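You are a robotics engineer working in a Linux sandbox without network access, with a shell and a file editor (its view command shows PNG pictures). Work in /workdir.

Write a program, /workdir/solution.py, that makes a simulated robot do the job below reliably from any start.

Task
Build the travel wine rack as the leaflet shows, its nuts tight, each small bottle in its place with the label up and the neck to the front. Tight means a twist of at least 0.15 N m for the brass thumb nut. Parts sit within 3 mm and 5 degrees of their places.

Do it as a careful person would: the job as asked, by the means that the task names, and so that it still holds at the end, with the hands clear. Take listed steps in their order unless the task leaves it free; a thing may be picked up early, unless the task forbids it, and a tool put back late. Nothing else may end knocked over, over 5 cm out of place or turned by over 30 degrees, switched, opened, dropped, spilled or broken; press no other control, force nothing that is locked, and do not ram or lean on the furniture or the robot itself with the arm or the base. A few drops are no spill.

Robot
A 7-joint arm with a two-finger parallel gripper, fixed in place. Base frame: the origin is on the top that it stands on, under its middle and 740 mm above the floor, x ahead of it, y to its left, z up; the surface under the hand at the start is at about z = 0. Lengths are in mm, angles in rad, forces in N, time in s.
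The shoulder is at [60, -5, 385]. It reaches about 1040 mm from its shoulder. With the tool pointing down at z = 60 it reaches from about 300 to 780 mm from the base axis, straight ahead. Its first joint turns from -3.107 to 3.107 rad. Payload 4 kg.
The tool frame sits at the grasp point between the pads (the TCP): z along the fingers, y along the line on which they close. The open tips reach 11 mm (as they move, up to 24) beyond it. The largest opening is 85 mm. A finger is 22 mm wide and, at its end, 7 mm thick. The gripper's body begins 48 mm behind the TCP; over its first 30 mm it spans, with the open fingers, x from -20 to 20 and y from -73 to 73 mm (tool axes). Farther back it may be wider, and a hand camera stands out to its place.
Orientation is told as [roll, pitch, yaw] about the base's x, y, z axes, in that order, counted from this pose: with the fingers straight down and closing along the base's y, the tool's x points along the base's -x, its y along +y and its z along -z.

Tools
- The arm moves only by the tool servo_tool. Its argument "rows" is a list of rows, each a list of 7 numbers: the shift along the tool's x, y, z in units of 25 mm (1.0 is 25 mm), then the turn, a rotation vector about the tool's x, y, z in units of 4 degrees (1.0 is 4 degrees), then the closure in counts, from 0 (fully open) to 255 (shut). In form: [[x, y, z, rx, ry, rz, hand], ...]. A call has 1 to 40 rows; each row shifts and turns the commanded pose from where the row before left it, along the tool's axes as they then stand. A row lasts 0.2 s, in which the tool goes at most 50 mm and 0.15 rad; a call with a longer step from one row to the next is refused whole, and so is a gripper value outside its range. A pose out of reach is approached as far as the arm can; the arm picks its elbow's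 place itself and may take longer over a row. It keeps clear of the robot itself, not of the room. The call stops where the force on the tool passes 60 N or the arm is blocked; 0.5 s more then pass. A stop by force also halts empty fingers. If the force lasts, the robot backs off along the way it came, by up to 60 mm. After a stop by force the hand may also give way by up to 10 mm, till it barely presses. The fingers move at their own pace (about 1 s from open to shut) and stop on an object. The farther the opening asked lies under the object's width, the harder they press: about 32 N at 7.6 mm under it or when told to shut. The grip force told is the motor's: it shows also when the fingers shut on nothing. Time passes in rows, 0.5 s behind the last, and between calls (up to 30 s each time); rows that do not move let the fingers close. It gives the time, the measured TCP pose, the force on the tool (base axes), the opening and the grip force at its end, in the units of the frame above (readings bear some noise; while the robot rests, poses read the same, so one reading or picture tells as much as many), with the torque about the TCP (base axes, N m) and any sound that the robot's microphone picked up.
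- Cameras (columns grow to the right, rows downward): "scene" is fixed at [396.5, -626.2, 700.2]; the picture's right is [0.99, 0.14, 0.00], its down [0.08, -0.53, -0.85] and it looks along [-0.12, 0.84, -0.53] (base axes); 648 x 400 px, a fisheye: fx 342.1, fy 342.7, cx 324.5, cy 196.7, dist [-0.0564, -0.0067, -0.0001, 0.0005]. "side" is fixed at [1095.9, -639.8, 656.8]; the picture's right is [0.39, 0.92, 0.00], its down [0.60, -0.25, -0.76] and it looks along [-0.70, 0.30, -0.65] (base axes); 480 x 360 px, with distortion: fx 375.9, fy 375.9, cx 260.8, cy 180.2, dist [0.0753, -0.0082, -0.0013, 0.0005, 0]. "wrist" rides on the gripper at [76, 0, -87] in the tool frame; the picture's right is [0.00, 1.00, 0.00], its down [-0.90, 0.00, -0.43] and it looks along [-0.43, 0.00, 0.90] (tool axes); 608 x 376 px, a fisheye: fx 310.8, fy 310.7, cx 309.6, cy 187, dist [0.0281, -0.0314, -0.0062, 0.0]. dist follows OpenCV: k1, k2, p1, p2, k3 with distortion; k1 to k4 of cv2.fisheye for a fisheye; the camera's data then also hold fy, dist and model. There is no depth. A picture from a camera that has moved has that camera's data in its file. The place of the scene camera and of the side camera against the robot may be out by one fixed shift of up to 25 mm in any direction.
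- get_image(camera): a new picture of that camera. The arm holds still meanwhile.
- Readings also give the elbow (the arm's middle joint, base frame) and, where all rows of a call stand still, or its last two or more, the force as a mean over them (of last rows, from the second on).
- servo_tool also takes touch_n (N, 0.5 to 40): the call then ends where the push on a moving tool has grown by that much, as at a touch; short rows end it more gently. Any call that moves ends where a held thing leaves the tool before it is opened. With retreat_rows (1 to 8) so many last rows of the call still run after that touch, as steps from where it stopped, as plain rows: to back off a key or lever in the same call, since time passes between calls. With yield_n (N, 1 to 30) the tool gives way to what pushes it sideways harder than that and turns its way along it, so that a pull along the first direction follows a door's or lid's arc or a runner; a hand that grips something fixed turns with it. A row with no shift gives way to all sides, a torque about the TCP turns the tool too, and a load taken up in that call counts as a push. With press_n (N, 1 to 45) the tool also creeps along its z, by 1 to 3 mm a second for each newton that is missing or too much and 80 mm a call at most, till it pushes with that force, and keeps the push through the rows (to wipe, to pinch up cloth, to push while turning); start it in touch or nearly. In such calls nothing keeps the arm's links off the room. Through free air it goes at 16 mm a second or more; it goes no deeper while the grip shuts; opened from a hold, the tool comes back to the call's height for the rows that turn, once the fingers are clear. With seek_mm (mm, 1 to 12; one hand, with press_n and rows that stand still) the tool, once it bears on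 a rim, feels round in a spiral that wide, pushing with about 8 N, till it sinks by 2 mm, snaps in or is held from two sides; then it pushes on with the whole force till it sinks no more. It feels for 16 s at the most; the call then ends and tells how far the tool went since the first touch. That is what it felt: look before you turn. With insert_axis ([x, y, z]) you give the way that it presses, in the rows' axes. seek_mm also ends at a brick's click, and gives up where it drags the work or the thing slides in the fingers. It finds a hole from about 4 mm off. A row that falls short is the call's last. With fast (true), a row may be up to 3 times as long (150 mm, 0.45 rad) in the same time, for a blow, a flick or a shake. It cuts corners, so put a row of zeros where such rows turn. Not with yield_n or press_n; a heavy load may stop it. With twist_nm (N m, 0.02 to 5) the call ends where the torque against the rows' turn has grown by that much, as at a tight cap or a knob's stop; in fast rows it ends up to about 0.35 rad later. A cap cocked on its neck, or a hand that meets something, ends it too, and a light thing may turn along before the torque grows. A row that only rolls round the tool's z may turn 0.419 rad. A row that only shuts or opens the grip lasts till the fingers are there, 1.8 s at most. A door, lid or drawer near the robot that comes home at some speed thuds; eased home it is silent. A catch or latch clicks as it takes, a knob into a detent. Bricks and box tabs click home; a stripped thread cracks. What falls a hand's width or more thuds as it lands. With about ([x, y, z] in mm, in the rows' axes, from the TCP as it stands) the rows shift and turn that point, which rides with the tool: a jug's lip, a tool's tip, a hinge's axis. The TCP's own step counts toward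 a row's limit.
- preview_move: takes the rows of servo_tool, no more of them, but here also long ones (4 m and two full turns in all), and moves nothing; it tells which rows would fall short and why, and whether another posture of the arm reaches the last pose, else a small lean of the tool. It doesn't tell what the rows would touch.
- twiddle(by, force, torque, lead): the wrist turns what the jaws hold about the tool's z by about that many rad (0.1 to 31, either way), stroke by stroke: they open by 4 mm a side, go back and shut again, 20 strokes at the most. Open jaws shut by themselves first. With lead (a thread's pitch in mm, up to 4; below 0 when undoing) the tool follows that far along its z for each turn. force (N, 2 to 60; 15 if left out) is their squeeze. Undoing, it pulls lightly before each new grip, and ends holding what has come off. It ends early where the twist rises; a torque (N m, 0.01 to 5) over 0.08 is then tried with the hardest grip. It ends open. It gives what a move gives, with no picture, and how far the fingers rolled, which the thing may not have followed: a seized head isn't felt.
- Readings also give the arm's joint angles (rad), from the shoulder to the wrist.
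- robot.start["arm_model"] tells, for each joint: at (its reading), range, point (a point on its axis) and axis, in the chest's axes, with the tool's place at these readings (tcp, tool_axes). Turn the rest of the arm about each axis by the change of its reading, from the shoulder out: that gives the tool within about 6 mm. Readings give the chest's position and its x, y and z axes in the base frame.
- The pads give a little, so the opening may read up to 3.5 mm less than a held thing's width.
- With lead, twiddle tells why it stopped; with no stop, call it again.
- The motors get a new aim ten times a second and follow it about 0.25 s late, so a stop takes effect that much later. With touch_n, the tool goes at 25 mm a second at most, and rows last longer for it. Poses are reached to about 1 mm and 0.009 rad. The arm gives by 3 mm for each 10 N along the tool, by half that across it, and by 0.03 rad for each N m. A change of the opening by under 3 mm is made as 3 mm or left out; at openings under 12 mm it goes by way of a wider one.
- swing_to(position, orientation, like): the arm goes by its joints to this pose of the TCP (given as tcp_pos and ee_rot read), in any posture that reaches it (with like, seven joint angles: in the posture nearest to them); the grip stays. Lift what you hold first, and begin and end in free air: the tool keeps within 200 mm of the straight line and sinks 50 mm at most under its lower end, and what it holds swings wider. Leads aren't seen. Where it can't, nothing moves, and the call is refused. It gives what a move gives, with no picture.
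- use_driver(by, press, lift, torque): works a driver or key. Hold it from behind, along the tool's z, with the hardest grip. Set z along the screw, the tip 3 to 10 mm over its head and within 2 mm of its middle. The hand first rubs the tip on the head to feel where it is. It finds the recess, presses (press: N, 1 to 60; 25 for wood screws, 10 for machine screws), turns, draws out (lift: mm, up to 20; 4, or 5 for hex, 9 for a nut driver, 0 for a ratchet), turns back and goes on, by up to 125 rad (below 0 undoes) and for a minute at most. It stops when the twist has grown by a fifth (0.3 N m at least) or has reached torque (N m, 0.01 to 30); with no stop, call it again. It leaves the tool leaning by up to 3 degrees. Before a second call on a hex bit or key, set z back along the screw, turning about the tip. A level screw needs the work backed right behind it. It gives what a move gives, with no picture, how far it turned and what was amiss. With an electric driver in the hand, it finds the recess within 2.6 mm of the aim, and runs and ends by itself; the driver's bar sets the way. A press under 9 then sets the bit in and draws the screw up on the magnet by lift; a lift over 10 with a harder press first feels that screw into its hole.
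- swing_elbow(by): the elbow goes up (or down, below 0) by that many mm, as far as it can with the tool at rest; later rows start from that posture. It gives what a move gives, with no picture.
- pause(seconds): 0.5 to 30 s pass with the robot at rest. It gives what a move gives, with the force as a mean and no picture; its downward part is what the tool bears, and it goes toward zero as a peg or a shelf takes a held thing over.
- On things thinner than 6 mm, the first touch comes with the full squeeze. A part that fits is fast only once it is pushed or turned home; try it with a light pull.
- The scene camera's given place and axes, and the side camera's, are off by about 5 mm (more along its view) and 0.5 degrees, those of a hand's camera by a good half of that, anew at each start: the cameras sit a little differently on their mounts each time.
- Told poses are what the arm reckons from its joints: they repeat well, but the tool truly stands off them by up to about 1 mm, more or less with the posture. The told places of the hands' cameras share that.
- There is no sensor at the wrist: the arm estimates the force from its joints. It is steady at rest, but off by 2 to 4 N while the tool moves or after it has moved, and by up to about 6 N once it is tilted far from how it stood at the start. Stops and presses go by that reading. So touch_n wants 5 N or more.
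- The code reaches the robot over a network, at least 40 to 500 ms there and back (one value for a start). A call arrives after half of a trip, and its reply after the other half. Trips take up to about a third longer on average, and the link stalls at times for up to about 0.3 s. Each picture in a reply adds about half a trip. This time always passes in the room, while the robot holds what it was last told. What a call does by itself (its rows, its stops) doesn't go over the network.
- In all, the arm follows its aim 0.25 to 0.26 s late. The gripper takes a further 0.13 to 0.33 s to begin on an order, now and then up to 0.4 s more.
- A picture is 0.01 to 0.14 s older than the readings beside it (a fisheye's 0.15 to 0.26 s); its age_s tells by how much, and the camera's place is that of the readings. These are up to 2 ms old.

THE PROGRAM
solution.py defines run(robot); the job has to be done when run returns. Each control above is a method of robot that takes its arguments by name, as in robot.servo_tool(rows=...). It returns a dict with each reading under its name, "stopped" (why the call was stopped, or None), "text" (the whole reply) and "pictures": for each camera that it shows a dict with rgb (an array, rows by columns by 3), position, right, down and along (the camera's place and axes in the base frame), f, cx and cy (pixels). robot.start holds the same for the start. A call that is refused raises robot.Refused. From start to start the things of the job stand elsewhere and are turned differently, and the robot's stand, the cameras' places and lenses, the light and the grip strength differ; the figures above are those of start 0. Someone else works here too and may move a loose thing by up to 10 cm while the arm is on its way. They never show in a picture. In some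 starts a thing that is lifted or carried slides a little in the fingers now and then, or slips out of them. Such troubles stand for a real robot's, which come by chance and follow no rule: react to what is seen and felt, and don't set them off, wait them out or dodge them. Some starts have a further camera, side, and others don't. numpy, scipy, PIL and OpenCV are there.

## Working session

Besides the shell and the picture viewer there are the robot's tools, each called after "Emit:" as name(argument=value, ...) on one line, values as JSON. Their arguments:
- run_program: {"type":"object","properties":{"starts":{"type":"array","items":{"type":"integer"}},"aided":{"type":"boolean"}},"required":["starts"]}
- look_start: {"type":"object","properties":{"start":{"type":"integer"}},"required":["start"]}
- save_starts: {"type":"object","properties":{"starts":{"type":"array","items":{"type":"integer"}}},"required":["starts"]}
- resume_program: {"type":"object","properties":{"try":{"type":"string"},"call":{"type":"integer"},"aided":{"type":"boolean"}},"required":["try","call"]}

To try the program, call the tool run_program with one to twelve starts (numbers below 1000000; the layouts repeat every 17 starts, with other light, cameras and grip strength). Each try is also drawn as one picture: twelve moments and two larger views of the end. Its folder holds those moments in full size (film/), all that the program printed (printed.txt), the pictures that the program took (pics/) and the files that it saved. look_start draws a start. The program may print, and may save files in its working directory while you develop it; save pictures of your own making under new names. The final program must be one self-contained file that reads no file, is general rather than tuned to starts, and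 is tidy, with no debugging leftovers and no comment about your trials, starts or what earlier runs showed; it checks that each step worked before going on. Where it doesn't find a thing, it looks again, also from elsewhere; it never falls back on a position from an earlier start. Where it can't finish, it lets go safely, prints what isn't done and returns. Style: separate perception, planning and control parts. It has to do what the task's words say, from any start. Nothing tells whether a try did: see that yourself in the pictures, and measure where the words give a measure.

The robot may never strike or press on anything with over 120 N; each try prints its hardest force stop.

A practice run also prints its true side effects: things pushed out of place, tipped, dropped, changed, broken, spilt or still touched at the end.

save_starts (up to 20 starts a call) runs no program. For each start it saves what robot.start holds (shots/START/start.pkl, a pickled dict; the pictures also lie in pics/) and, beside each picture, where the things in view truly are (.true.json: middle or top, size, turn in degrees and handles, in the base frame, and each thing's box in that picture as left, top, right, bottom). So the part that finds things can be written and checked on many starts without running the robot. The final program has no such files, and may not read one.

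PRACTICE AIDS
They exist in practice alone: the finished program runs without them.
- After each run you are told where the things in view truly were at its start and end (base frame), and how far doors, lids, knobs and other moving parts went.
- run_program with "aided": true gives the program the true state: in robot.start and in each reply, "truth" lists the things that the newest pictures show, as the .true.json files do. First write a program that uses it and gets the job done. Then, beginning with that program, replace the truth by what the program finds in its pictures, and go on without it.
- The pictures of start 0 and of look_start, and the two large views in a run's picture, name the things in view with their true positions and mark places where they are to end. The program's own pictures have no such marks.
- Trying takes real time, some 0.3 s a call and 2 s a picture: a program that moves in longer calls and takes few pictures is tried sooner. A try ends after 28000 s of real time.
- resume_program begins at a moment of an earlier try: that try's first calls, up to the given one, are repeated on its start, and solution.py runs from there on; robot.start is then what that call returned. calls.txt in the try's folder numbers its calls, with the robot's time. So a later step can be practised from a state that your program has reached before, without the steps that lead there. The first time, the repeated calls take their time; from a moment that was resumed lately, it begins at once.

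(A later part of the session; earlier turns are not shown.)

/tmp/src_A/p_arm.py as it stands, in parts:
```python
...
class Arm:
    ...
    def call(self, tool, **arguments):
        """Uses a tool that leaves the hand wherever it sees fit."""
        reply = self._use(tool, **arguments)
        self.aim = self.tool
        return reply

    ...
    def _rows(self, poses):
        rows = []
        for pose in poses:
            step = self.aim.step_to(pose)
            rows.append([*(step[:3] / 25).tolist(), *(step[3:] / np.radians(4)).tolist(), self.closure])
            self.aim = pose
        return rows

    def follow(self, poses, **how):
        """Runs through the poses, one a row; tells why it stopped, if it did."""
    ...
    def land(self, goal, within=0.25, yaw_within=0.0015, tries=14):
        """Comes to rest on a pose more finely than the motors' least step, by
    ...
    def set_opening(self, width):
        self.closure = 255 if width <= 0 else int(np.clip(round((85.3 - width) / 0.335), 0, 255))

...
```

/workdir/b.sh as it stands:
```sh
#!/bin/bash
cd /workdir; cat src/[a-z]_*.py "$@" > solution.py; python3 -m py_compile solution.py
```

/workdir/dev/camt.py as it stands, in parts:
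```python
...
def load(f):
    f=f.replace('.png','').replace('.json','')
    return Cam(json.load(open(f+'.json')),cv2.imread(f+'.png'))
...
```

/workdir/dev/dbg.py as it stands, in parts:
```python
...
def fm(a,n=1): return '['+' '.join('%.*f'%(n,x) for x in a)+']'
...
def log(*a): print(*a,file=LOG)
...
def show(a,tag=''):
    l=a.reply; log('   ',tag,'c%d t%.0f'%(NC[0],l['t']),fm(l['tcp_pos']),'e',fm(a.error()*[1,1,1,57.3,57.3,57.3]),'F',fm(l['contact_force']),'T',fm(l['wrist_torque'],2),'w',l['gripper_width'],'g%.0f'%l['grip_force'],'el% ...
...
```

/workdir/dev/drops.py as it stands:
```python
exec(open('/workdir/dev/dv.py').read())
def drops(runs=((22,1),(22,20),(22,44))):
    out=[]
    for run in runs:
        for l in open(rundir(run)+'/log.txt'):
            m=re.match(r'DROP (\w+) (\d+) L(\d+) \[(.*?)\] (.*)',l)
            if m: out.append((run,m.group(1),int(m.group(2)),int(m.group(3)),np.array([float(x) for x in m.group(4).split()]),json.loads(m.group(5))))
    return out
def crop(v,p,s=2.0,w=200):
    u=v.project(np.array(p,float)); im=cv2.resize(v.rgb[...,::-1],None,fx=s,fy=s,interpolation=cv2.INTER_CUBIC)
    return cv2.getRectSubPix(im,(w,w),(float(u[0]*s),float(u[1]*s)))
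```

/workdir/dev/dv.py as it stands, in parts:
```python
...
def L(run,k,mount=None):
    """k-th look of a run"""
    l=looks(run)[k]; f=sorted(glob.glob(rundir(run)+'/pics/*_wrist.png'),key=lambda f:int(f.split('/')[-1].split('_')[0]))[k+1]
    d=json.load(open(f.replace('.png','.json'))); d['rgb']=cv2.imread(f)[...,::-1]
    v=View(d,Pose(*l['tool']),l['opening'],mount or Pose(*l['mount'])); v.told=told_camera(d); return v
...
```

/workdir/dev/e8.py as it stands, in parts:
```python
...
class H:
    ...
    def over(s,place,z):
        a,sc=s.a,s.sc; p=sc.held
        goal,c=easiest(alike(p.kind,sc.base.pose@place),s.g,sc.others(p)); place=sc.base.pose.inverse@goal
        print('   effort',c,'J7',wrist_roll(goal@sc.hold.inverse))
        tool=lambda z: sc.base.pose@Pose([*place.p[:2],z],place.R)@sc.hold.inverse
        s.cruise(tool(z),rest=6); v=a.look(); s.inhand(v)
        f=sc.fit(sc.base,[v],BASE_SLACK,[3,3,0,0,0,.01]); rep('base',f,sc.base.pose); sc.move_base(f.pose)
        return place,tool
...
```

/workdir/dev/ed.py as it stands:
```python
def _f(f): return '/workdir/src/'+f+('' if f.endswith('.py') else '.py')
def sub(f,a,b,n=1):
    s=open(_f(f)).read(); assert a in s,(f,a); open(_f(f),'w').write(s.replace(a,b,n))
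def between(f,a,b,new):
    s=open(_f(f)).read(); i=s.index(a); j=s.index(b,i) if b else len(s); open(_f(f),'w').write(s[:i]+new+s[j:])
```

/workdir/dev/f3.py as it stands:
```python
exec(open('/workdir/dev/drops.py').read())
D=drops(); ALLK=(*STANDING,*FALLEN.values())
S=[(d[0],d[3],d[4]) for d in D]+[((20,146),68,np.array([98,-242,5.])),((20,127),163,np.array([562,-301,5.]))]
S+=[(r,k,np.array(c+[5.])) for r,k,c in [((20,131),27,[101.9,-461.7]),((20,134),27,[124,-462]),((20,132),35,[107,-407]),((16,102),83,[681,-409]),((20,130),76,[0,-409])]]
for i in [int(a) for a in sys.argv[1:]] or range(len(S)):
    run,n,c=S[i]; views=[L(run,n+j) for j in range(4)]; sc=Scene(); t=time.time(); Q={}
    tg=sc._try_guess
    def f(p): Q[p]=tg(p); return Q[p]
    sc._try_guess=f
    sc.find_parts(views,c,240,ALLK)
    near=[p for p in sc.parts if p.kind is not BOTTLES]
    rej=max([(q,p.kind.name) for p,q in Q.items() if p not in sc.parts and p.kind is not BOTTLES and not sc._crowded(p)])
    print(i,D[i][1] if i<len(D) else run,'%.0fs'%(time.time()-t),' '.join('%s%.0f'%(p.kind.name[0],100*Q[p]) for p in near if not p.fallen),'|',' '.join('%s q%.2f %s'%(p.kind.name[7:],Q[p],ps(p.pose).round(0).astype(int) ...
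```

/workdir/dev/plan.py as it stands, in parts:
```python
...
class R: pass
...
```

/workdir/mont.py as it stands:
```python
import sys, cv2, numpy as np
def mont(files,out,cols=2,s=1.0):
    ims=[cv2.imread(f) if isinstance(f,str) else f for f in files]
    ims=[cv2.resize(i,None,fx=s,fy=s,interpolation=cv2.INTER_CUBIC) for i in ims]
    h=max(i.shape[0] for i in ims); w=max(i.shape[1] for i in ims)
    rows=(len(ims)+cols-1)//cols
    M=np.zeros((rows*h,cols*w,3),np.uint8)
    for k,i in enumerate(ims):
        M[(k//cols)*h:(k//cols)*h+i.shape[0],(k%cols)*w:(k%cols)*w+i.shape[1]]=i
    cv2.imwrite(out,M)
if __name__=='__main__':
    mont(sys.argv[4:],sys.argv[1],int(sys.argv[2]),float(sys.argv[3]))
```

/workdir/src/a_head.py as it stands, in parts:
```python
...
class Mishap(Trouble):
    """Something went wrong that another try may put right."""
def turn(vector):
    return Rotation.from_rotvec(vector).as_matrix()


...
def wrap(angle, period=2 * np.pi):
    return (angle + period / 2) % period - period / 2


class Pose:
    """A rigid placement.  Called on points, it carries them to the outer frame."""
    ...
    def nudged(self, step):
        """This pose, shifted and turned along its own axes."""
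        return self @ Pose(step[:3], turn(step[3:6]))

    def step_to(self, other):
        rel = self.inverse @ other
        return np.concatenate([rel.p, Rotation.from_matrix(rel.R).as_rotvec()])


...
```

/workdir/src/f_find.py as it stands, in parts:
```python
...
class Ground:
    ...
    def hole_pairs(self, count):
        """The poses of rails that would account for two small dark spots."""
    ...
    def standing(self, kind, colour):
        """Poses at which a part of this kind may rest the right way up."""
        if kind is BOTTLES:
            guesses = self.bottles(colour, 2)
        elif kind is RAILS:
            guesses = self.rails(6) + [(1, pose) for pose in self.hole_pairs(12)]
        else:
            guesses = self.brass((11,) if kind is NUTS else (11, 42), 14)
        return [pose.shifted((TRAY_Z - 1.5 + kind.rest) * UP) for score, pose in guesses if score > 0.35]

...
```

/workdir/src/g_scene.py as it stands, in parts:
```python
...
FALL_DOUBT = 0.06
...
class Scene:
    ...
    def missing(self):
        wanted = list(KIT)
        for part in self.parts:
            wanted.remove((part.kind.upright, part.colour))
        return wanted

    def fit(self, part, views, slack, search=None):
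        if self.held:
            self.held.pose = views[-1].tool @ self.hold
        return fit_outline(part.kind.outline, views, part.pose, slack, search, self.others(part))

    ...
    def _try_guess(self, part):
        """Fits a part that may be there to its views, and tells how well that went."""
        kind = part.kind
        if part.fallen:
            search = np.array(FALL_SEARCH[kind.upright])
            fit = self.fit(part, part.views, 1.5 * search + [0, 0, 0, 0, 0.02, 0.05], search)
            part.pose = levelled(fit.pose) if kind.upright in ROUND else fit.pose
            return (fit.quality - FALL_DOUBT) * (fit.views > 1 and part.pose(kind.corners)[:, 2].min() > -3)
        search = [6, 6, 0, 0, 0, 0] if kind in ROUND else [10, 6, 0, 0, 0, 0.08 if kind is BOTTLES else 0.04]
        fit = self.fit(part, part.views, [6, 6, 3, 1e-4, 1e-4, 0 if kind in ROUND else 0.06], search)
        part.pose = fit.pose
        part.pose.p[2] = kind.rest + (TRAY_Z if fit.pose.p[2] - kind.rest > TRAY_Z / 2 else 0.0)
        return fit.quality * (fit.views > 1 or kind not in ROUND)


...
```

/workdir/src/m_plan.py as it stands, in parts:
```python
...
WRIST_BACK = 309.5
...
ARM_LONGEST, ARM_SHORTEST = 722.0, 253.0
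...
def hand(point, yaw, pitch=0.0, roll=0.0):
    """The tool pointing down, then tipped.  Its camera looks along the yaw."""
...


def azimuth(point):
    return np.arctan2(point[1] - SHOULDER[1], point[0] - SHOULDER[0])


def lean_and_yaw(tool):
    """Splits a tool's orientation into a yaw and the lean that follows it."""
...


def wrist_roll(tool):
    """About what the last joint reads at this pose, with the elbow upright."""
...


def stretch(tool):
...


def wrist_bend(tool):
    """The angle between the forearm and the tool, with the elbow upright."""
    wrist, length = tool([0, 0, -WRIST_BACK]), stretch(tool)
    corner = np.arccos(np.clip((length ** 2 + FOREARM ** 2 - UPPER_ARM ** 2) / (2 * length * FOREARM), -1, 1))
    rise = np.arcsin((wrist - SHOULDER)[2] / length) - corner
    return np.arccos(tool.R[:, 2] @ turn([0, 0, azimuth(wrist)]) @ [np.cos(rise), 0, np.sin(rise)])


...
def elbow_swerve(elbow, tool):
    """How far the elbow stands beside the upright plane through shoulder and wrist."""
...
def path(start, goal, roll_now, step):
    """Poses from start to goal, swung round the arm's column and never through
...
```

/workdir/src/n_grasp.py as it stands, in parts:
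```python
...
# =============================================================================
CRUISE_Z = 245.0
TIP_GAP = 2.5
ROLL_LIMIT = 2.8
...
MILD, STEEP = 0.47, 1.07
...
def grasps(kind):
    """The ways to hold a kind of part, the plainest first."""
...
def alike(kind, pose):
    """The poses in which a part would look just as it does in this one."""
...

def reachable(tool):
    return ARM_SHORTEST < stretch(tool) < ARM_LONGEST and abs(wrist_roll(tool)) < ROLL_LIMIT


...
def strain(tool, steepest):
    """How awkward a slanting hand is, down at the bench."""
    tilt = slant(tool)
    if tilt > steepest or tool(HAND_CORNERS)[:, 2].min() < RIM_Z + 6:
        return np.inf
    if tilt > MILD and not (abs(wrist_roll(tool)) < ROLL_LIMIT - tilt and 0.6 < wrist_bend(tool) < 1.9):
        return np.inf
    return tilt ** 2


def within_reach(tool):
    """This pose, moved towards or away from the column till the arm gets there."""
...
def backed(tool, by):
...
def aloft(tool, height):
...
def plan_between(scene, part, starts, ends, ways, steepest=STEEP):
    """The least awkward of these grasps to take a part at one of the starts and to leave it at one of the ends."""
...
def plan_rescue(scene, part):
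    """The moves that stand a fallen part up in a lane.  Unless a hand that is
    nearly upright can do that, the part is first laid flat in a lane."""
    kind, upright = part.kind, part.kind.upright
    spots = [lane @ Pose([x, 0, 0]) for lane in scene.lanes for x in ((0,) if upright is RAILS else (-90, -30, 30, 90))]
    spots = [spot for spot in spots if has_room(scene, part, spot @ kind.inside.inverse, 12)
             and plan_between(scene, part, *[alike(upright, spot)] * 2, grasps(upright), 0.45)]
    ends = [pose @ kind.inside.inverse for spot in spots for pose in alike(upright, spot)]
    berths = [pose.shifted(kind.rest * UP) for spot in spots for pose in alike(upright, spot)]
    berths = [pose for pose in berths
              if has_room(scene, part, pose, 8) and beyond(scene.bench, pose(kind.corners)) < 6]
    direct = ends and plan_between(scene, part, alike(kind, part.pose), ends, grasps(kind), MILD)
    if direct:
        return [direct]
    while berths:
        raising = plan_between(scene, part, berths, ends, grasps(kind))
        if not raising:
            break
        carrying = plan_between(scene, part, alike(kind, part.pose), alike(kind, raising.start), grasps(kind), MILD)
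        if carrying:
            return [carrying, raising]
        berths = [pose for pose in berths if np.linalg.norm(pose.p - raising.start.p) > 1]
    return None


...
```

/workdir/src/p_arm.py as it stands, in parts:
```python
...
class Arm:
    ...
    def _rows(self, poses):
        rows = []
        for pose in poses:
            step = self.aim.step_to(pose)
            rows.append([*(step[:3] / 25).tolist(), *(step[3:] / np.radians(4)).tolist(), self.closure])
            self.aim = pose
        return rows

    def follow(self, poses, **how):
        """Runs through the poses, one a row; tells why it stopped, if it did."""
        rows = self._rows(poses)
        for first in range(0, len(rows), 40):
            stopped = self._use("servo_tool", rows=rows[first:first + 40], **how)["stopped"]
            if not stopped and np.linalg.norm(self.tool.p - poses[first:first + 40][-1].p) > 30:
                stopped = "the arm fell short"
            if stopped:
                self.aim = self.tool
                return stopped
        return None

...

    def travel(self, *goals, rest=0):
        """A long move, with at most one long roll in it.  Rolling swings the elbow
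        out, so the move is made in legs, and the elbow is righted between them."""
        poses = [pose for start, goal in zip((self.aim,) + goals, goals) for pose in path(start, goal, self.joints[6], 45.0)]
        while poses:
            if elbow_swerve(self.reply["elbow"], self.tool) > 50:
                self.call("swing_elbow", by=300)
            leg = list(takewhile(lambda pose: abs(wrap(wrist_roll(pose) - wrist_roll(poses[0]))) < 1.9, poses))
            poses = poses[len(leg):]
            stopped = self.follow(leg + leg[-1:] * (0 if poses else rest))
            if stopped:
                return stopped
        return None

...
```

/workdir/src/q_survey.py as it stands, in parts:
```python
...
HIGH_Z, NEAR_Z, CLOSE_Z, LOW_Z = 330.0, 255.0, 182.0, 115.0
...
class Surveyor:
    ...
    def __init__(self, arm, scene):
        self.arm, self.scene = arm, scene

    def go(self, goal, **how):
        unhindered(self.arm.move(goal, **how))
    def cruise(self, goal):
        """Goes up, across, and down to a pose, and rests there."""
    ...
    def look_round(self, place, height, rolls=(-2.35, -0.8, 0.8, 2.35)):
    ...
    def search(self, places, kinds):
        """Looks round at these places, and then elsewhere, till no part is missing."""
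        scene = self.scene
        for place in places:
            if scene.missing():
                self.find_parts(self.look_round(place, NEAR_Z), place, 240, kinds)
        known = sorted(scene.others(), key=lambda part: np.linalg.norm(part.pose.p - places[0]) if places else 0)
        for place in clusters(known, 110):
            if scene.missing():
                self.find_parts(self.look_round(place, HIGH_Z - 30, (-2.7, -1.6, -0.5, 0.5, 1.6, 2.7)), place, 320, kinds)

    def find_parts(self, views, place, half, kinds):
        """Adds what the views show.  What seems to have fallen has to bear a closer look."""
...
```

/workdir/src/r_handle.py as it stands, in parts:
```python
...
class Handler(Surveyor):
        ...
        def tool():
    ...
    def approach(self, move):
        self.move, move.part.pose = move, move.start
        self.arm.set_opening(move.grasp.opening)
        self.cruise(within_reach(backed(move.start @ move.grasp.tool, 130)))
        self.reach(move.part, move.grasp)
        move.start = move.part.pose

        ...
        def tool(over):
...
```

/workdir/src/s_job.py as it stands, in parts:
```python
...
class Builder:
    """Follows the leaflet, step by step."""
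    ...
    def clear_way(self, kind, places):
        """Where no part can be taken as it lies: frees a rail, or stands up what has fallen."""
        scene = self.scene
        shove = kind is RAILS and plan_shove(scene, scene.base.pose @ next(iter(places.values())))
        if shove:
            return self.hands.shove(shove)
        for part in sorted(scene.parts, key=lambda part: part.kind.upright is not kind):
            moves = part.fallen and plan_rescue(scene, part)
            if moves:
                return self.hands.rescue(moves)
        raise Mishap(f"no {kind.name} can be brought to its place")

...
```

```bash
cd /workdir; cat > /tmp/a.py <<'E'
exec(open('/workdir/dev/ed.py').read())
sub('f_find','self.hole_pairs(12)','self.hole_pairs(8)')
# signed bend
sub('m_plan','''    """The angle between the forearm and the tool, with the elbow upright."""''','''    """How far the tool points under the line of the forearm, with the elbow upright."""''')
sub('m_plan','''    return np.arccos(tool.R[:, 2] @ turn([0, 0, azimuth(wrist)]) @ [np.cos(rise), 0, np.sin(rise)])''',
'''    outward, _, upward = tool.R[:, 2] @ turn([0, 0, azimuth(wrist)])
    return wrap(rise - np.arctan2(upward, outward))''')
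sub('n_grasp','''    if tilt > MILD and not (abs(wrist_roll(tool)) < ROLL_LIMIT - tilt and 0.6 < wrist_bend(tool) < 1.9):
        return np.inf
''','''    way_in = (tool, backed(tool, STAND_OFF), aloft(backed(tool, STAND_OFF), CRUISE_Z))
    if tilt > MILD and not all(reachable(pose, tilt) and 0.5 < wrist_bend(pose) < 1.9 for pose in way_in):
        return np.inf
''')
sub('n_grasp','''def reachable(tool):
    return ARM_SHORTEST < stretch(tool) < ARM_LONGEST and abs(wrist_roll(tool)) < ROLL_LIMIT''','''def reachable(tool, spare_roll=0.0):
    return ARM_SHORTEST <= stretch(tool) <= ARM_LONGEST and abs(wrist_roll(tool)) < ROLL_LIMIT - spare_roll''')
sub('n_grasp','CRUISE_Z = 245.0\n','CRUISE_Z, STAND_OFF = 245.0, 130.0\n')
sub('r_handle','move.grasp.tool, 130)','move.grasp.tool, STAND_OFF)')
sub('n_grasp','''    direct = ends and plan_between(scene, part, alike(kind, part.pose), ends, grasps(kind), MILD)
''','''    berthed = any(np.linalg.norm(pose.p - part.pose.p) < 8 for pose in berths)
    direct = ends and plan_between(scene, part, alike(kind, part.pose), ends, grasps(kind), STEEP if berthed else MILD)
''')
# rows
sub('p_arm','''        for pose in poses:
            step = self.aim.step_to(pose)
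            rows.append([*(step[:3] / 25).tolist(), *(step[3:] / np.radians(4)).tolist(), self.closure])
            self.aim = pose
        return rows
''','''        for pose in poses:
            step = self.aim.step_to(pose)
            rows.append([*(step[:3] / 25).tolist(), *(step[3:] / np.radians(4)).tolist(), self.closure])
            self.aim = pose
        return rows
''')
sub('p_arm','''        rows = self._rows(poses)
''','''        step = self.aim.step_to(poses[0])
        count = int(max(np.linalg.norm(step[:3]) / 49, np.linalg.norm(step[3:]) / 0.148)) + 1
        poses = [self.aim.nudged(step * i / count) for i in range(1, count)] + poses
        rows = self._rows(poses)
''')
sub('g_scene','''            return (fit.quality - FALL_DOUBT) * (fit.views > 1 and part.pose(kind.corners)[:, 2].min() > -3)''',
'''            toppled = (part.pose @ kind.inside).R[2, 2] < 0.96 and part.pose(kind.corners)[:, 2].min() > -3
            return (fit.quality - FALL_DOUBT) * (fit.views > 1 and toppled)''')
sub('q_survey','''        self.arm, self.scene = arm, scene
''','''        self.arm, self.scene = arm, scene
        self.given_up = 0
''')
sub('q_survey','''        """Looks round at these places, and then elsewhere, till no part is missing."""''','''        """Looks round at these places, and then elsewhere for what has newly gone missing."""''')
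sub('q_survey','''            if scene.missing():
                self.find_parts(self.look_round(place, HIGH_Z - 30, (-2.7, -1.6, -0.5, 0.5, 1.6, 2.7)), place, 320, kinds)
''','''            if len(scene.missing()) > self.given_up:
                self.find_parts(self.look_round(place, HIGH_Z - 30, (-2.7, -1.6, -0.5, 0.5, 1.6, 2.7)), place, 320, kinds)
        self.given_up = len(scene.missing())
''')
sub('s_job','''        raise Mishap(f"no {kind.name} can be brought''','''        self.hands.given_up = 0
        raise Mishap(f"no {kind.name} can be brought''')
E
python3 /tmp/a.py; cat dev/plan.py; cat dev/plan2.py
```

```text
exec(open('/workdir/dev/dv.py').read())
class R: pass
for s in ([int(a) for a in sys.argv[1:]] or range(17)):
    sc=Scene(); sc.base,sc.parts=layout(s); sc.beds=[b.pose for b in sc.loose(BOTTLES)]; sc.bench=bench_outline(sc.others())
    Arm=lambda r:None
    b=Builder(None); b.scene=sc; o=[]; t=time.time(); wx=1e9
    for name,kind,places in b.steps:
        o.append('|')
        while b.open_places(places):
            m=b.plan(kind,b.open_places(places))
            if m is None: o.append('FAIL'); break
            pl=sc.base.pose.inverse@m.goal; m.part.pose=m.goal; m.part.fitted=pl.p[2]>40 or kind is not BOTTLES; m.part.slack=False
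            for p in (m.start,m.goal): wx=min(wx,(p@m.grasp.tool)([0,0,-WRIST_BACK])[0]-min(q.p[0] for q in sc.beds))
            o.append((m.part.colour or '')[:1]+('%.0f'%np.degrees(np.arccos(-m.grasp.tool.R[2,2])))+('p' if not m.part.fitted else '')+('*%.0f'%np.degrees(plan_stroke(m.goal.p)[0].cost) if kind is NUTS and plan_stroke(m.goal.p)[0].cost else ''))
    print(s,' '.join(o),'wx %.0f'%wx,'%.0fs'%(time.time()-t),flush=True)
exec(open('/workdir/dev/dv.py').read())
Arm=lambda r:None
def deg(t): return '%.0f%s/r%.1f/b%.1f'%(np.degrees(slant(t)),'h' if t.R[2,0]>0 else 'l',wrist_roll(t),wrist_bend(t))
for s in ([int(a) for a in sys.argv[2:]] or range(17)):
    rng=np.random.default_rng(s)
    sc=Scene(); sc.base,sc.parts=layout(s); sc.beds=[b.pose for b in sc.loose(BOTTLES)]; sc.lanes=[b.pose for b in sc.loose(RAILS)]; sc.bench=bench_outline(sc.others())
    b=Builder(None); b.scene=sc
    for name,kind,places in b.steps[:5]:
        while b.open_places(places):
            if kind is RAILS and 'p' in sys.argv[1]:
                for r in sc.loose(RAILS):
                    mates=[q for q in sc.loose(RAILS) if q is not r and np.linalg.norm(q.pose.p-r.pose.p)<70]
                    if not mates or len(b.open_places(places))<2 or 'lower' in name: continue
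                    keep=r.pose; d=np.sign(mates[0].pose.inverse(r.pose.p)[1]); r.pose=mates[0].pose@Pose([0,22*d,0]); t=time.time()
                    hide=[q for q in sc.loose(RAILS) if q not in (r,mates[0])]
                    for q in hide: q.fitted=True
                    m=plan_shove(sc,sc.base.pose@next(iter(places.values())))
                    print(s,'shove',keep.p[:2].round(),'%.0fs'%(time.time()-t),m and (m.part is r,(m.goal.p-m.start.p)[:2].round(),deg(m.start@m.grasp.tool),round(m.cost,2)),flush=True); r.pose=keep
                    for q in hide: q.fitted=False
            if kind in FALLEN and kind.name[0] in sys.argv[1] and len(b.open_places(places))==1 and 'lower' not in name:
                p=sc.loose(kind)[0]; keep=p.pose
                for _ in range(2):
                    p.kind=FALLEN[kind]
                    while 1:
                        p.pose=Pose.flat(*(keep.p[:2]+rng.normal(0,25,2)),5+p.kind.rest,rng.uniform(0,6.28)) if kind is not RAILS else keep@Pose.flat(0,rng.uniform(-20,20),8,np.pi*rng.integers(2))
                        if has_room(sc,p,p.pose,1): break
                    t=time.time(); M=plan_rescue(sc,p)
                    print(s,kind.name,ps(p.pose)[[0,1,5]].round(),'%.0fs'%(time.time()-t),M and ' | '.join('%s > %s %s'%(deg(m.start@m.grasp.tool),m.goal.p[:2].round(),deg(m.goal@m.grasp.tool)) for m in M),flush=True)
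                p.kind,p.pose=kind,keep
            m=b.plan(kind,b.open_places(places))
            pl=sc.base.pose.inverse@m.goal; m.part.pose=m.goal; m.part.fitted=pl.p[2]>40 or kind is not BOTTLES; m.part.slack=False
```

```bash
cd /workdir; cat > /tmp/a.py <<'E'
exec(open('/workdir/dev/ed.py').read())
sub('n_grasp','''    way_in = (tool, backed(tool, STAND_OFF), aloft(backed(tool, STAND_OFF), CRUISE_Z))
    if tilt > MILD and not all(reachable(pose, tilt) and 0.5 < wrist_bend(pose) < 1.9 for pose in way_in):
        return np.inf
''','''    if tilt > MILD:
        before = backed(tool, STAND_OFF)
        for pose in (tool, before, Pose([*before.p[:2], CRUISE_Z], tool.R)):
            if not (reachable(pose, tilt) and 0.5 < wrist_bend(pose) < 1.9):
                return np.inf
''')
E
python3 /tmp/a.py; export OMP_NUM_THREADS=1; (timeout 560 python3 dev/plan.py > /tmp/p1.txt 2>&1 &); timeout 560 python3 dev/plan2.py sn > /tmp/p2.txt 2>&1; cat /tmp/p1.txt /tmp/p2.txt
```

```text
0 | 0 0 | r6 b12 w11 | 0 0 0 4 | 6 12 | 0 0 0 0 | g0 p0 y0 wx -0 17s
1 | 0 0 | r6 p7p w22 b0 | 0 0 0 0 | 15 24 | 0 0 0 0 | p16 g0 y0 wx 1 17s
2 | 0 0 | r6 b9 w11 | 0 0 0 8 | 6 12 | 0 0 0 0 | g0 p0 y0 wx 1 19s
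3 | 0 0 | r6 b0 y3p p13p w29p w3 | 0 0 0 0 | 24 33 | 0 0 0 0 | g0 p0 y0 wx -2 22s
4 | 0 3 | r7 b16 w3 | 4 12 8 16 | 0 0 | 4*4 12*16 0 0 | g0 p0 y0 wx -15 18s
5 | 0 0 | r6 b6 y3p p13p w29p w3 | 0 0 0 0 | 24 33 | 0 0 0 0 | g0 p0 y0 wx 0 20s
6 | 0 0 | r6 p7p w22 b0 | 0 0 0 0 | 15 24 | 0 0 0 0 | g0 p0 y0 wx 2 18s
7 | 0 0 | b0 r13 y3p p13p w29p w3 | 0 0 0 0 | 24 33 | 0 0 0 0 | g0 p0 y12 wx -0 19s
8 | 0 0 | r7 b9 w11 | 4 4 4 12 | 6 12 | 0 4*4 0 0 | g0 p0 y0 wx -2 15s
9 | 0 0 | r6 b0 w11 | 0 0 0 4 | 6 12 | 0 0 0 0 | g0 p0 y0 wx 1 15s
10 | 0 0 | r7 b9 w3 | 8 4 4 12 | 0 6 | 8*8 4*4 0 0 | g0 p0 y0 wx -2 18s
11 | 0 0 | r7 b0 w3 | 4 4 0 8 | 0 6 | 4*4 0 0 0 | g0 p0 y0 wx 0 18s
12 | 0 0 | r6 p7p w23 b0 | 0 0 0 0 | 15 24 | 0 0 0 0 | g0 p0 y0 wx 0 16s
13 | 0 0 | r6 p6p w19 b8p b6 | 0 0 0 8 | 9 15 | 0 0 0 0 | y0 p12 g6 wx 1 18s
14 | 0 0 | r6 b6 y3p p13p w29p w3 | 0 0 0 0 | 24 33 | 0 0 0 0 | g6 p0 y0 wx -2 21s
15 | 0 0 | r6 b0 y3p p13p w29p w3 | 0 0 0 0 | 24 33 | 0 0 0 0 | g0 p0 y0 wx -1 19s
16 | 0 0 | r6 p7p w22 b0 | 0 0 0 0 | 15 24 | 0 0 0 0 | g0 p0 y0 wx -1 17s
0 spacer [ 154. -219.   15.] 11s 10l/r1.2/b-0.2 > [ 131. -422.] 10l/r1.0/b0.5 | 45l/r0.8/b1.2 > [ -49. -480.] 45h/r-1.8/b0.6
0 spacer [ 154. -229.  -32.] 11s 5h/r-2.6/b-0.1 > [ 131. -422.] 5h/r-2.0/b0.4 | 45l/r0.8/b1.2 > [ -49. -480.] 45h/r-1.8/b0.6
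0 nut [ 184. -292. -164.] 10s 25l/r-1.3/b0.1 > [ 711. -409.] 25l/r-1.9/b1.1 | 45h/r1.4/b0.9 > [ 131. -422.] 45l/r0.8/b1.2
0 nut [ 120. -332.    1.] 11s 10l/r-0.1/b0.4 > [ 711. -409.] 10l/r2.6/b1.1 | 45h/r1.4/b0.9 > [ 131. -422.] 45l/r0.8/b1.2
1 spacer [ 212. -191.   52.] 11s 5l/r-1.2/b-0.2 > [ 109. -414.] 5l/r1.1/b0.3 | 45l/r0.7/b1.2 > [ 166. -471.] 45h/r-1.8/b0.6
1 spacer [ 170. -189.  152.] 12s 10l/r0.4/b-0.0 > [ 109. -414.] 10l/r1.0/b0.4 | 45l/r0.7/b1.2 > [ 166. -471.] 45h/r-1.8/b0.6
1 nut [ 184. -297. -162.] 17s 5l/r-1.6/b-0.0 > [ 169. -417.] 5l/r0.9/b0.4 | 45l/r0.7/b1.3 > [ 761. -463.] 45h/r1.1/b0.7
1 nut [ 205. -311. -166.] 17s 5l/r-1.7/b0.0 > [ 169. -417.] 5l/r0.9/b0.4 | 45l/r0.7/b1.3 > [ 761. -463.] 45h/r1.1/b0.7
2 spacer [ 138. -226.  -67.] 10s 10l/r0.1/b0.1 > [ 106. -420.] 10l/r1.0/b0.4 | 45l/r0.8/b1.2 > [ -76. -468.] 45h/r-1.8/b0.6
2 spacer [  72. -168.  -98.] 8s 15l/r-0.1/b-0.0 > [ 106. -420.] 15l/r1.0/b0.5 | 45l/r0.8/b1.2 > [ -76. -468.] 45h/r-1.8/b0.6
2 nut [ 122. -294.   99.] 10s 10h/r-1.8/b-0.0 > [ 711. -409.] 10h/r-0.5/b1.1 | 45h/r1.4/b0.9 > [ 106. -420.] 45l/r0.8/b1.2
2 nut [ 116. -289.   54.] 10s 10h/r-2.5/b0.2 > [ 711. -409.] 10h/r-0.5/b1.1 | 45h/r1.4/b0.9 > [ 106. -420.] 45l/r0.8/b1.2
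3 spacer [ 292. -262.  -72.] 11s 10l/r-0.3/b0.4 > [ 179. -412.] 10l/r1.0/b0.5 | 45l/r0.7/b1.2 > [ 244. -460.] 45h/r-1.8/b0.6
3 spacer [ 227. -209.  156.] 11s 5l/r0.4/b-0.0 > [ 179. -412.] 5l/r1.1/b0.4 | 45l/r0.7/b1.2 > [ 244. -460.] 45h/r-1.8/b0.6
3 nut [ 333. -292. -174.] 18s 15l/r-0.5/b0.6 > [ 119. -418.] 15l/r2.4/b-0.1 | 45l/r0.7/b1.3 > [ 752. -458.] 45h/r1.1/b0.6
3 nut [ 243. -315.  -95.] 19s 0l/r-2.2/b0.1 > [ 119. -418.] 0l/r-0.6/b0.3 | 45l/r0.7/b1.3 > [ 752. -458.] 45h/r1.1/b0.6
4 spacer [193. -76.  -9.] 7s 20l/r0.2/b0.1 > [799. 221.] 20l/r1.9/b1.1 | 45l/r1.7/b0.9 > [838. 183.] 45h/r-1.3/b0.9
4 spacer [ 225. -113.  135.] 7s 20l/r-0.1/b0.3 > [799. 221.] 20l/r1.9/b1.1 | 45l/r1.7/b0.9 > [838. 183.] 45h/r-1.3/b0.9
4 nut [ 268. -136.  -46.] 12s 20h/r-2.2/b0.1 > [838. 183.] 20h/r0.6/b0.9 | 45h/r-1.3/b0.9 > [ 346. -227.] 45l/r0.6/b1.1
4 nut [ 289. -134.  172.] 12s 20h/r2.3/b0.2 > [838. 183.] 20h/r0.6/b0.9 | 45h/r-1.3/b0.9 > [ 346. -227.] 45l/r0.6/b1.1
5 spacer [ 252. -189.  138.] 11s 10l/r0.0/b0.2 > [ 157. -423.] 10l/r1.0/b0.5 | 45l/r0.7/b1.3 > [ 217. -477.] 45h/r-1.8/b0.7
5 spacer [ 227. -237.   18.] 9s 5h/r-2.0/b-0.0 > [ 157. -423.] 5h/r-2.1/b0.4 | 45l/r0.7/b1.3 > [ 217. -477.] 45h/r-1.8/b0.7
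5 nut [ 281. -310.   84.] 18s 10l/r0.8/b0.4 > [ 157. -423.] 10l/r-0.4/b0.6 | 45l/r0.7/b1.3 > [ 751. -463.] 45h/r1.1/b0.7
5 nut [ 216. -277.  -37.] 67s None
6 spacer [ 229. -176.  133.] 9s 25h/r2.1/b0.0 > [  89. -469.] 25h/r0.1/b-0.5 | 40h/r-1.9/b0.7 > [  36. -408.] 50l/r0.8/b1.2
6 spacer [ 200. -195.  119.] 9s 10l/r1.2/b-0.2 > [  89. -469.] 10l/r0.1/b0.7 | 40h/r-1.9/b0.7 > [  36. -408.] 50l/r0.8/b1.2
6 nut [ 206. -282.   19.] 16s 5l/r1.3/b0.0 > [  96. -416.] 5l/r1.0/b0.4 | 45l/r0.7/b1.2 > [ 761. -463.] 45h/r1.1/b0.7
6 nut [ 204. -315.   -8.] 18s 5l/r0.9/b0.2 > [  96. -416.] 5l/r1.0/b0.4 | 45l/r0.7/b1.2 > [ 761. -463.] 45h/r1.1/b0.7
7 spacer [ 260. -204.  -81.] 11s 10l/r-0.5/b0.2 > [ 121. -420.] 10l/r1.1/b0.4 | 45l/r0.8/b1.2 > [ 182. -472.] 45h/r-1.8/b0.5
7 spacer [ 238. -222.  -46.] 9s 10l/r0.1/b0.3 > [ 121. -420.] 10l/r1.0/b0.5 | 45l/r0.8/b1.2 > [ 182. -472.] 45h/r-1.8/b0.5
7 nut [ 263. -277.  -73.] 19s 10l/r-0.3/b0.4 > [  61. -421.] 10l/r0.9/b0.5 | 45l/r0.7/b1.2 > [ 751. -463.] 45h/r1.1/b0.7
7 nut [ 246. -299.  100.] 19s 5l/r1.1/b0.2 > [  61. -421.] 5l/r-0.5/b0.4 | 45l/r0.7/b1.2 > [ 751. -463.] 45h/r1.1/b0.7
8 spacer [  81. -222.  115.] 12s 5l/r0.3/b-0.2 > [ -48. -470.] 5l/r-1.4/b0.5 | 40h/r-1.9/b0.7 > [ 126. -415.] 50l/r0.8/b1.3
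```

```bash
cd /workdir; cat > /tmp/a.py <<'E'
import glob,re,numpy as np
for f in sorted(glob.glob('/workdir/runs/0[12]*/log.txt')):
    n=0;bad=[];mx=0
    for l in open(f):
        m=re.search(r' c(\d+) t\d+ .* el(\d+) J \[(\S+) (\S+)\] (\S+)',l)
        if m:
            n+=1; d=(float(m[4])-float(m[5])+np.pi)%(2*np.pi)-np.pi
            if abs(d)>1.6: bad.append(int(m[1]))
            mx=max(mx,abs(d))
    if n>100: print(f.split('/')[-2],n,'%.1f'%mx,len(bad),bad[:1],bad[-1:])
E
python3 /tmp/a.py; python3 - <<'E'
import pickle
d=pickle.load(open('/workdir/shots/0/start.pkl','rb'))
import pprint; pprint.pprint(d['arm_model'])
E
```

```text
016_start102 112 0.9 0 [] []
016_start103 179 1.1 0 [] []
016_start104 220 0.5 0 [] []
016_start105 205 2.0 6 [575] [586]
016_start106 186 1.0 0 [] []
016_start107 128 0.6 0 [] []
016_start108 193 0.9 0 [] []
016_start109 196 0.7 0 [] []
016_start110 174 1.0 0 [] []
016_start111 126 0.5 0 [] []
016_start112 172 1.0 0 [] []
016_start113 188 1.0 0 [] []
018_start124 239 1.1 0 [] []
018_start129 194 0.9 0 [] []
020_start120 228 1.0 0 [] []
020_start122 251 1.2 0 [] []
020_start123 237 0.9 0 [] []
020_start126 248 0.9 0 [] []
020_start127 221 1.3 0 [] []
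020_start130 265 1.6 0 [] []
020_start132 278 1.2 0 [] []
020_start133 342 1.4 0 [] []
020_start135 249 1.2 0 [] []
024_start0 105 0.5 0 [] []
025_start1 710 3.0 34 [3745] [3801]
{'at': [0.08779, 0.53826, 0.71471, 1.48266, -0.36216, 1.25419, -2.47174],
 'axis': [[0.0, 0.0, 1.0],
          [-0.0877, 0.9961, 0.0],
          [-0.5106, -0.045, -0.8586],
          [0.4943, 0.8018, -0.3359],
          [-0.7457, 0.5897, 0.3101],
          [0.6205, 0.7842, 0.001],
          [-0.0017, 0.0001, 1.0]],
 'point': [[60.0, 0.0, -128.3],
           [60.5, -5.4, 0.0],
           [168.5, -2.2, 180.7],
           [279.0, 12.3, 359.2],
           [437.6, -105.5, 292.4],
           [516.7, -167.8, 259.6],
           [517.1, -167.7, 92.1]],
 'range': [[-3.05433, 3.05433],
           [-2.19911, 2.19911],
           [-3.05433, 3.05433],
           [0.03491, 2.53073],
           [-3.05433, 3.05433],
           [-2.04204, 2.04204],
           [-3.05433, 3.05433]],
 'slides': [False, False, False, False, False, False, False],
 'tcp': [517.4, -167.7, -49.9],
 'tool_axes': [[-1.0, -0.0005, -0.0017],
               [-0.0005, 1.0, -0.0001],
               [0.0017, -0.0001, -1.0]]}
```

```bash
cd /workdir; cat > /tmp/a.py <<'E'
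exec(open('/workdir/dev/ed.py').read())
sub('p_arm','''    def travel(self, *goals, rest=0):
        """A long move, with at most one long roll in it.  Rolling swings the elbow
        out, so the move is made in legs, and the elbow is righted between them."""
        poses = [pose for start, goal in zip((self.aim,) + goals, goals) for pose in path(start, goal, self.joints[6], 45.0)]
        while poses:
            if elbow_swerve(self.reply["elbow"], self.tool) > 50:
                self.call("swing_elbow", by=300)
''','''    def straighten(self):
        """Raises an elbow that has swung out.  In free air, also turns back a wrist that has flipped over."""
        tool = self.tool
        if abs(wrap(self.joints[6] - wrist_roll(tool))) > 2.2 and tool.p[2] > CRUISE_Z - 5 and wrist_bend(tool) > 0:
            like = [azimuth(tool([0, 0, -WRIST_BACK])), self.joints[1], 0, self.joints[3], 0, wrist_bend(tool), wrist_roll(tool)]
            with suppress(Mishap):
                self.call("swing_to", position=self.reply["tcp_pos"], orientation=self.reply["ee_rot"], like=like)
        if elbow_swerve(self.reply["elbow"], tool) > 50:
            self.call("swing_elbow", by=300)

    def travel(self, *goals, rest=0):
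        """A long move, with at most one long roll in it.  Rolling swings the elbow
        out, so the move is made in legs, and the arm is straightened between them."""
        poses = [pose for start, goal in zip((self.aim,) + goals, goals)
                 for pose in path(start, goal, wrist_roll(self.aim), 45.0)]
        while poses:
            self.straighten()
''')
E
grep -n "joints\[6\]" src/*; python3 /tmp/a.py; cat > dev/e22.py <<'E'


def run(robot):
    b=Builder(robot); h=b.hands; a=b.arm
    T=Pose([211.7,-408,123.3+60],Rotation.from_euler('xyz',[-179.89,-44.92,-93.37],degrees=True).as_matrix())
    a.set_opening(29); h.cruise(hand([168.9,-420.7,150],lean_and_yaw(T)[1])); show(a,'up'); log(fm(a.joints,2))
    h.cruise(T); show(a,'steep'); log(fm(a.joints,2))
    h.go(within_reach(backed(a.aim,40)),step=10); show(a,'b')
    h.look_round([169,-418,16],NEAR_Z); show(a,'round'); log(fm(a.joints,2))
    h.look_round([169,-418,16],NEAR_Z); show(a,'round'); log(fm(a.joints,2))
E
./b.sh dev/dbg.py dev/e22.py
```

```text
src/p_arm.py:77:        return self.follow(path(self.aim, goal, self.joints[6], step) + [goal] * rest, **how)
src/p_arm.py:82:        poses = [pose for start, goal in zip((self.aim,) + goals, goals) for pose in path(start, goal, self.joints[6], 45.0)]
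```

```bash
cd /workdir; cat > /tmp/a.py <<'E'
exec(open('/workdir/dev/ed.py').read())
between('p_arm','        poses = [pose for start, goal in zip((self.aim,) + goals','    def land(','''        self.straighten()
        poses = [pose for start, goal in zip((self.aim,) + goals, goals) for pose in path(start, goal, self.joints[6], 45.0)]
        while True:
            leg = list(takewhile(lambda pose: abs(wrap(wrist_roll(pose) - wrist_roll(poses[0]))) < 1.9, poses))
            poses = poses[len(leg):]
            stopped = self.follow(leg + leg[-1:] * (0 if poses else rest))
            if stopped or not poses:
                return stopped
            self.straighten()

''')
E
python3 /tmp/a.py; ./b.sh dev/dbg.py dev/e22.py
```

```text
(no output)
```

Emit:
run_program(starts=[1], aided=true)

```text
start 1: the program ran to its end; ended at 78 s after 32 calls; force stops 0; side effects: none; picture: runs/026_start1/film.png
truly, at the start (base frame, mm): marble rack base middle [413.0, -226.0, 68.0], turned 74.0 degrees; small green-labelled bottle middle [-15.0, -271.0, 30.0], turned 177.0 degrees; small red-labelled bottle middle [60.0, -271.0, 30.0], turned -3.0 degrees; small blue-labelled bottle middle [133.0, -280.0, 30.0], turned 177.0 degrees; walnut rail middle [79.0, -412.0, 20.0], turned -3.0 degrees; brass spacer middle [203.0, -212.0, 31.0], turned -3.0 degrees; walnut rail middle [76.0, -466.0, 20.0], turned -3.0 degrees; brass spacer middle [200.0, -262.0, 31.0], turned -3.0 degrees; small white-labelled bottle middle [833.0, -270.0, 30.0], turned 0.0 degrees; small purple-labelled bottle middle [759.0, -274.0, 30.0], turned 180.0 degrees; small yellow-labelled bottle middle [685.0, -270.0, 30.0], turned 0.0 degrees; walnut rail middle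 [731.0, -409.0, 20.0], turned 0.0 degrees; brass spacer middle [619.0, -202.0, 31.0], turned 0.0 degrees; walnut rail middle [731.0, -463.0, 20.0], turned 0.0 degrees; brass spacer middle [619.0, -252.0, 31.0], turned 0.0 degrees; brass thumb nut middle [197.0, -312.0, 16.0], turned -3.0 degrees
truly, at the end (base frame, mm): marble rack base middle [413.0, -226.0, 68.0], turned 74.0 degrees; small green-labelled bottle middle [-15.0, -271.0, 30.0], turned 177.0 degrees; small red-labelled bottle middle [60.0, -271.0, 30.0], turned -3.0 degrees; small blue-labelled bottle middle [133.0, -280.0, 30.0], turned 177.0 degrees; walnut rail middle [79.0, -412.0, 20.0], turned -3.0 degrees; brass spacer middle [203.0, -212.0, 31.0], turned -3.0 degrees; walnut rail middle [76.0, -466.0, 20.0], turned -3.0 degrees; brass spacer middle [200.0, -262.0, 31.0], turned -3.0 degrees; small white-labelled bottle middle [833.0, -270.0, 30.0], turned 0.0 degrees; small purple-labelled bottle middle [759.0, -274.0, 30.0], turned 180.0 degrees; small yellow-labelled bottle middle [685.0, -270.0, 30.0], turned 0.0 degrees; walnut rail middle [731.0, -409.0, 20.0], turned 0.0 degrees; brass spacer middle [619.0, -202.0, 31.0], turned 0.0 degrees; walnut rail middle [731.0, -463.0, 20.0], turned 0.0 degrees; brass spacer middle [619.0, -252.0, 31.0], turned 0.0 degrees; brass thumb nut middle [197.0, -312.0, 16.0], turned -3.0 degrees
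```

```bash
cd /workdir; cut -c1-200 runs/026_start1/log.txt | sed -e 's/ T \[[^]]*\]//;s/ F \[[^]]*\]//'; cat runs/026_start1/printed.txt
```

```text
    swing_elbow  c1 t2 [471.0 -104.9 326.7] e [0.0 0.0 0.0 0.0 0.0 0.0] w 85.1 g0 el36 J [0.39 -2.74] -2.89 
    up c4 t9 [168.7 -420.9 150.4] e [-0.2 -0.2 0.4 0.1 0.1 -0.3] w 29.1 g0 el53 J [-0.27 -0.58] -0.32 
[-1.50 0.68 -0.27 1.87 0.29 0.63 -0.58]
    swing_elbow  c5 t10 [168.7 -420.9 150.4] e [0.0 0.0 0.0 0.0 0.0 0.0] w 29.1 g0 el53 J [-0.27 -0.58] -0.32 
    swing_elbow  c7 t18 [211.3 -407.8 245.0] e [0.0 0.0 0.0 0.0 0.0 0.0] w 29.1 g0 el43 J [0.36 0.10] -0.76 
    steep c8 t20 [212.0 -407.4 183.0] e [0.3 0.6 -0.3 -0.1 0.0 -0.3] w 29.1 g0 el29 J [0.19 -0.15] -0.78 
[-0.72 0.67 0.19 2.51 -0.65 -0.73 -0.15]
    b c9 t22 [221.5 -398.0 211.2] e [0.7 0.3 -0.4 -0.1 0.0 -0.3] w 29.1 g0 el35 J [0.25 -0.04] -0.84 
    swing_to  c11 t36 [168.7 -417.1 254.9] e [0.0 0.0 0.0 0.0 0.0 0.0] w 29.1 g0 el5 J [0.08 -2.29] -2.35 
    swing_elbow  c18 t50 [169.7 -418.1 255.2] e [0.0 0.0 0.0 0.0 0.0 0.0] w 29.1 g0 el72 J [-0.47 0.53] 0.79 
    round c20 t54 [169.1 -417.6 255.3] e [0.1 0.4 0.3 0.1 -0.1 -0.1] w 29.1 g0 el137 J [-0.87 1.83] 2.35 
[-1.89 0.63 -0.87 1.77 0.56 1.01 1.83]
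    swing_elbow  c21 t57 [169.0 -418.0 255.2] e [0.0 0.0 0.0 0.0 0.0 0.0] w 29.1 g0 el73 J [-0.48 2.08] 2.35 
    swing_elbow  c23 t59 [169.1 -418.0 255.2] e [0.0 0.0 0.0 0.0 0.0 0.0] w 29.1 g0 el49 J [-0.32 2.18] 2.35 
    swing_elbow  c30 t73 [168.6 -417.9 254.5] e [0.0 0.0 0.0 0.0 0.0 0.0] w 29.1 g0 el32 J [0.28 -0.64] -0.79 
    round c32 t77 [168.2 -418.0 254.5] e [-0.8 0.0 -0.5 -0.2 -0.0 -0.2] w 29.1 g0 el91 J [0.69 -1.96] -2.35 
[-0.84 0.52 0.69 1.81 -0.40 0.95 -1.96]
```

```bash
cd /workdir; export OMP_NUM_THREADS=1; (timeout 500 python3 dev/f3.py $(seq 0 2 40) > /tmp/p1.txt 2>&1 &); timeout 500 python3 dev/f3.py $(seq 1 2 40) > /tmp/p2.txt 2>&1; sleep 10; cat /tmp/p1.txt /tmp/p2.txt | sort -n | cut -c1-150 | sed 's/  */ /g'
```

```text
0 nut 13s r93 s94 s94 n94 n90 | | rej 0.54 spacer
1 nut 13s r93 r91 s94 s93 n97 n93 | | rej 0.58 fallen spacer
2 nut 11s r94 s95 s92 | nut q0.78 [ 602 -315 16 0 49 38] | rej 0.54 spacer
3 spacer 11s r92 r87 s91 n99 n99 | spacer q0.73 [ 244 -209 18 0 -19 154] | rej 0.51 spacer
4 spacer 14s r93 s94 n100 n99 | spacer q0.74 [ 245 -209 17 0 18 -25] | rej 0.56 rail
5 spacer 17s r95 r94 s96 n100 | spacer q0.77 [ 576 -191 18 0 -14 9] nut q0.78 [ 493 5 20 0 -49 -148] nut q0.77 [ 599 -318 17 0 
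6 spacer 15s r93 r93 n94 | spacer q0.81 [ 577 -191 19 0 -17 9] spacer q0.79 [ 580 -249 21 0 17 166] nut q0.78 [ 599 -317 21 0 -
7 rail 16s r97 r91 s95 n96 n85 | spacer q0.70 [ 245 -209 16 0 -24 156] | rej 0.54 fallen spacer
8 rail 19s r99 r91 s95 n92 n91 | spacer q0.74 [ 244 -210 18 0 -23 155] | rej 0.65 fallen nut
9 rail 14s r96 r95 n94 | spacer q0.82 [ 579 -248 17 0 23 166] nut q0.84 [ 602 -315 16 0 51 37] | rej 0.53 fallen spacer
10 rail 13s r97 r93 n92 | spacer q0.80 [ 579 -248 17 0 -23 -14] spacer q0.76 [ 577 -191 18 0 -21 9] nut q0.83 [ 602 -315 17 0 3
11 nut 14s r95 r95 s98 s95 n97 n94 | | rej 0.35 fallen spacer
12 nut 14s r96 s94 s91 n97 n94 | | rej 0.63 rail
13 nut 14s r99 r98 s96 s93 n100 n98 | | rej 0.44 rail
14 nut 15s r98 r96 s97 s94 n99 n98 | | rej 0.57 fallen nut
15 spacer 17s r96 r95 s97 s96 n100 n92 | | rej 0.49 rail
16 spacer 13s r94 r93 s95 n100 n98 | spacer q0.83 [ 217 -182 18 0 9 -38] | rej 0.49 fallen spacer
17 spacer 13s r99 r98 s98 s97 n100 n100 | | rej 0.56 nut
18 spacer 15s r97 r96 s99 s98 n100 n99 | | rej 0.64 fallen nut
19 rail 14s r98 r95 s97 n100 n97 | spacer q0.91 [ 216 -183 20 0 13 -35] | rej 0.55 fallen spacer
20 rail 13s r98 r96 s92 n100 n96 | | rej 0.49 fallen spacer
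21 rail 15s r99 s97 s96 n100 n91 | rail q0.80 [ 778 -380 14 -1 0 -1] | rej 0.48 rail
22 rail 13s r99 s96 n100 n91 | rail q0.88 [ 778 -379 13 0 0 -1] | rej 0.00 nut
23 nut 15s r97 r95 s99 s99 n93 n89 | | rej 0.45 fallen spacer
24 nut 16s r96 r95 s97 s94 n93 n89 | | rej 0.59 fallen spacer
25 nut 14s r99 r97 s96 s94 n99 n97 | | rej 0.46 rail
26 nut 16s r97 r96 s98 s94 n99 n98 | | rej 0.43 fallen nut
27 spacer 15s r95 s88 n100 n94 | spacer q0.69 [ 105 -222 15 0 1 -59] | rej 0.52 fallen spacer
28 spacer 15s r96 r94 n96 n88 | spacer q0.85 [ 105 -223 15 0 -2 122] spacer q0.79 [ 180 -261 11 0 -3 70] | rej 0.48 fallen spacer
29 spacer 13s r99 r98 s94 n100 n99 | spacer q0.92 [ 591 -193 9 0 -1 -93] spacer q0.90 [ 535 -279 14 0 0 -57] | rej 0.43 spacer
30 spacer 15s r98 r97 s99 n100 n100 | spacer q0.91 [ 535 -279 13 0 0 -57] | rej 0.66 fallen nut
31 rail 12s r98 r92 n97 n96 | spacer q0.83 [ 105 -223 14 0 -1 -58] spacer q0.81 [ 180 -263 9 0 2 -110] spacer q0.70 [ 240 -239 5 
32 rail 12s r95 n99 n97 | rail q0.88 [ 3 -432 14 0 0 -174] spacer q0.85 [ 104 -224 15 0 -2 -60] spacer q0.82 [ 182 -262 8 0 
33 rail 14s r94 n97 n87 | rail q0.87 [ 622 -432 14 1 0 0] spacer q0.74 [ 534 -279 14 0 0 -57] | rej 0.61 fallen nut
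34 (20, 146) 16s r95 s94 n98 n96 | spacer q0.92 [ 97 -228 37 0 -57 98] | rej 0.67 fallen nut
35 (20, 127) 11s | nut q0.87 [ 559 -301 17 0 -1 -84] | rej 0.67 fallen nut
36 (20, 131) 13s r93 r92 s96 n100 n99 | | rej 0.58 fallen spacer
37 (20, 134) 11s r94 r92 s96 n96 n96 | | rej 0.49 fallen spacer
38 (20, 132) 16s r96 s96 s96 n100 n99 | | rej 0.77 rail
39 (16, 102) 15s r92 r91 n96 n95 | | rej 0.62 spacer
```

```bash
cd /workdir; cat > /tmp/a.py <<'E'
exec(open('/workdir/dev/dv.py').read())
ims=[cv2.resize(L((20,132),k).rgb[...,::-1],(500,309)) for k in (35,36,37,38)]
cv2.imwrite('/workdir/v/m.png',np.vstack([np.hstack(ims[:2]),np.hstack(ims[2:])]))
E
OMP_NUM_THREADS=1 python3 /tmp/a.py; ./b.sh dev/dbg.py
```

```text
(no output)
```

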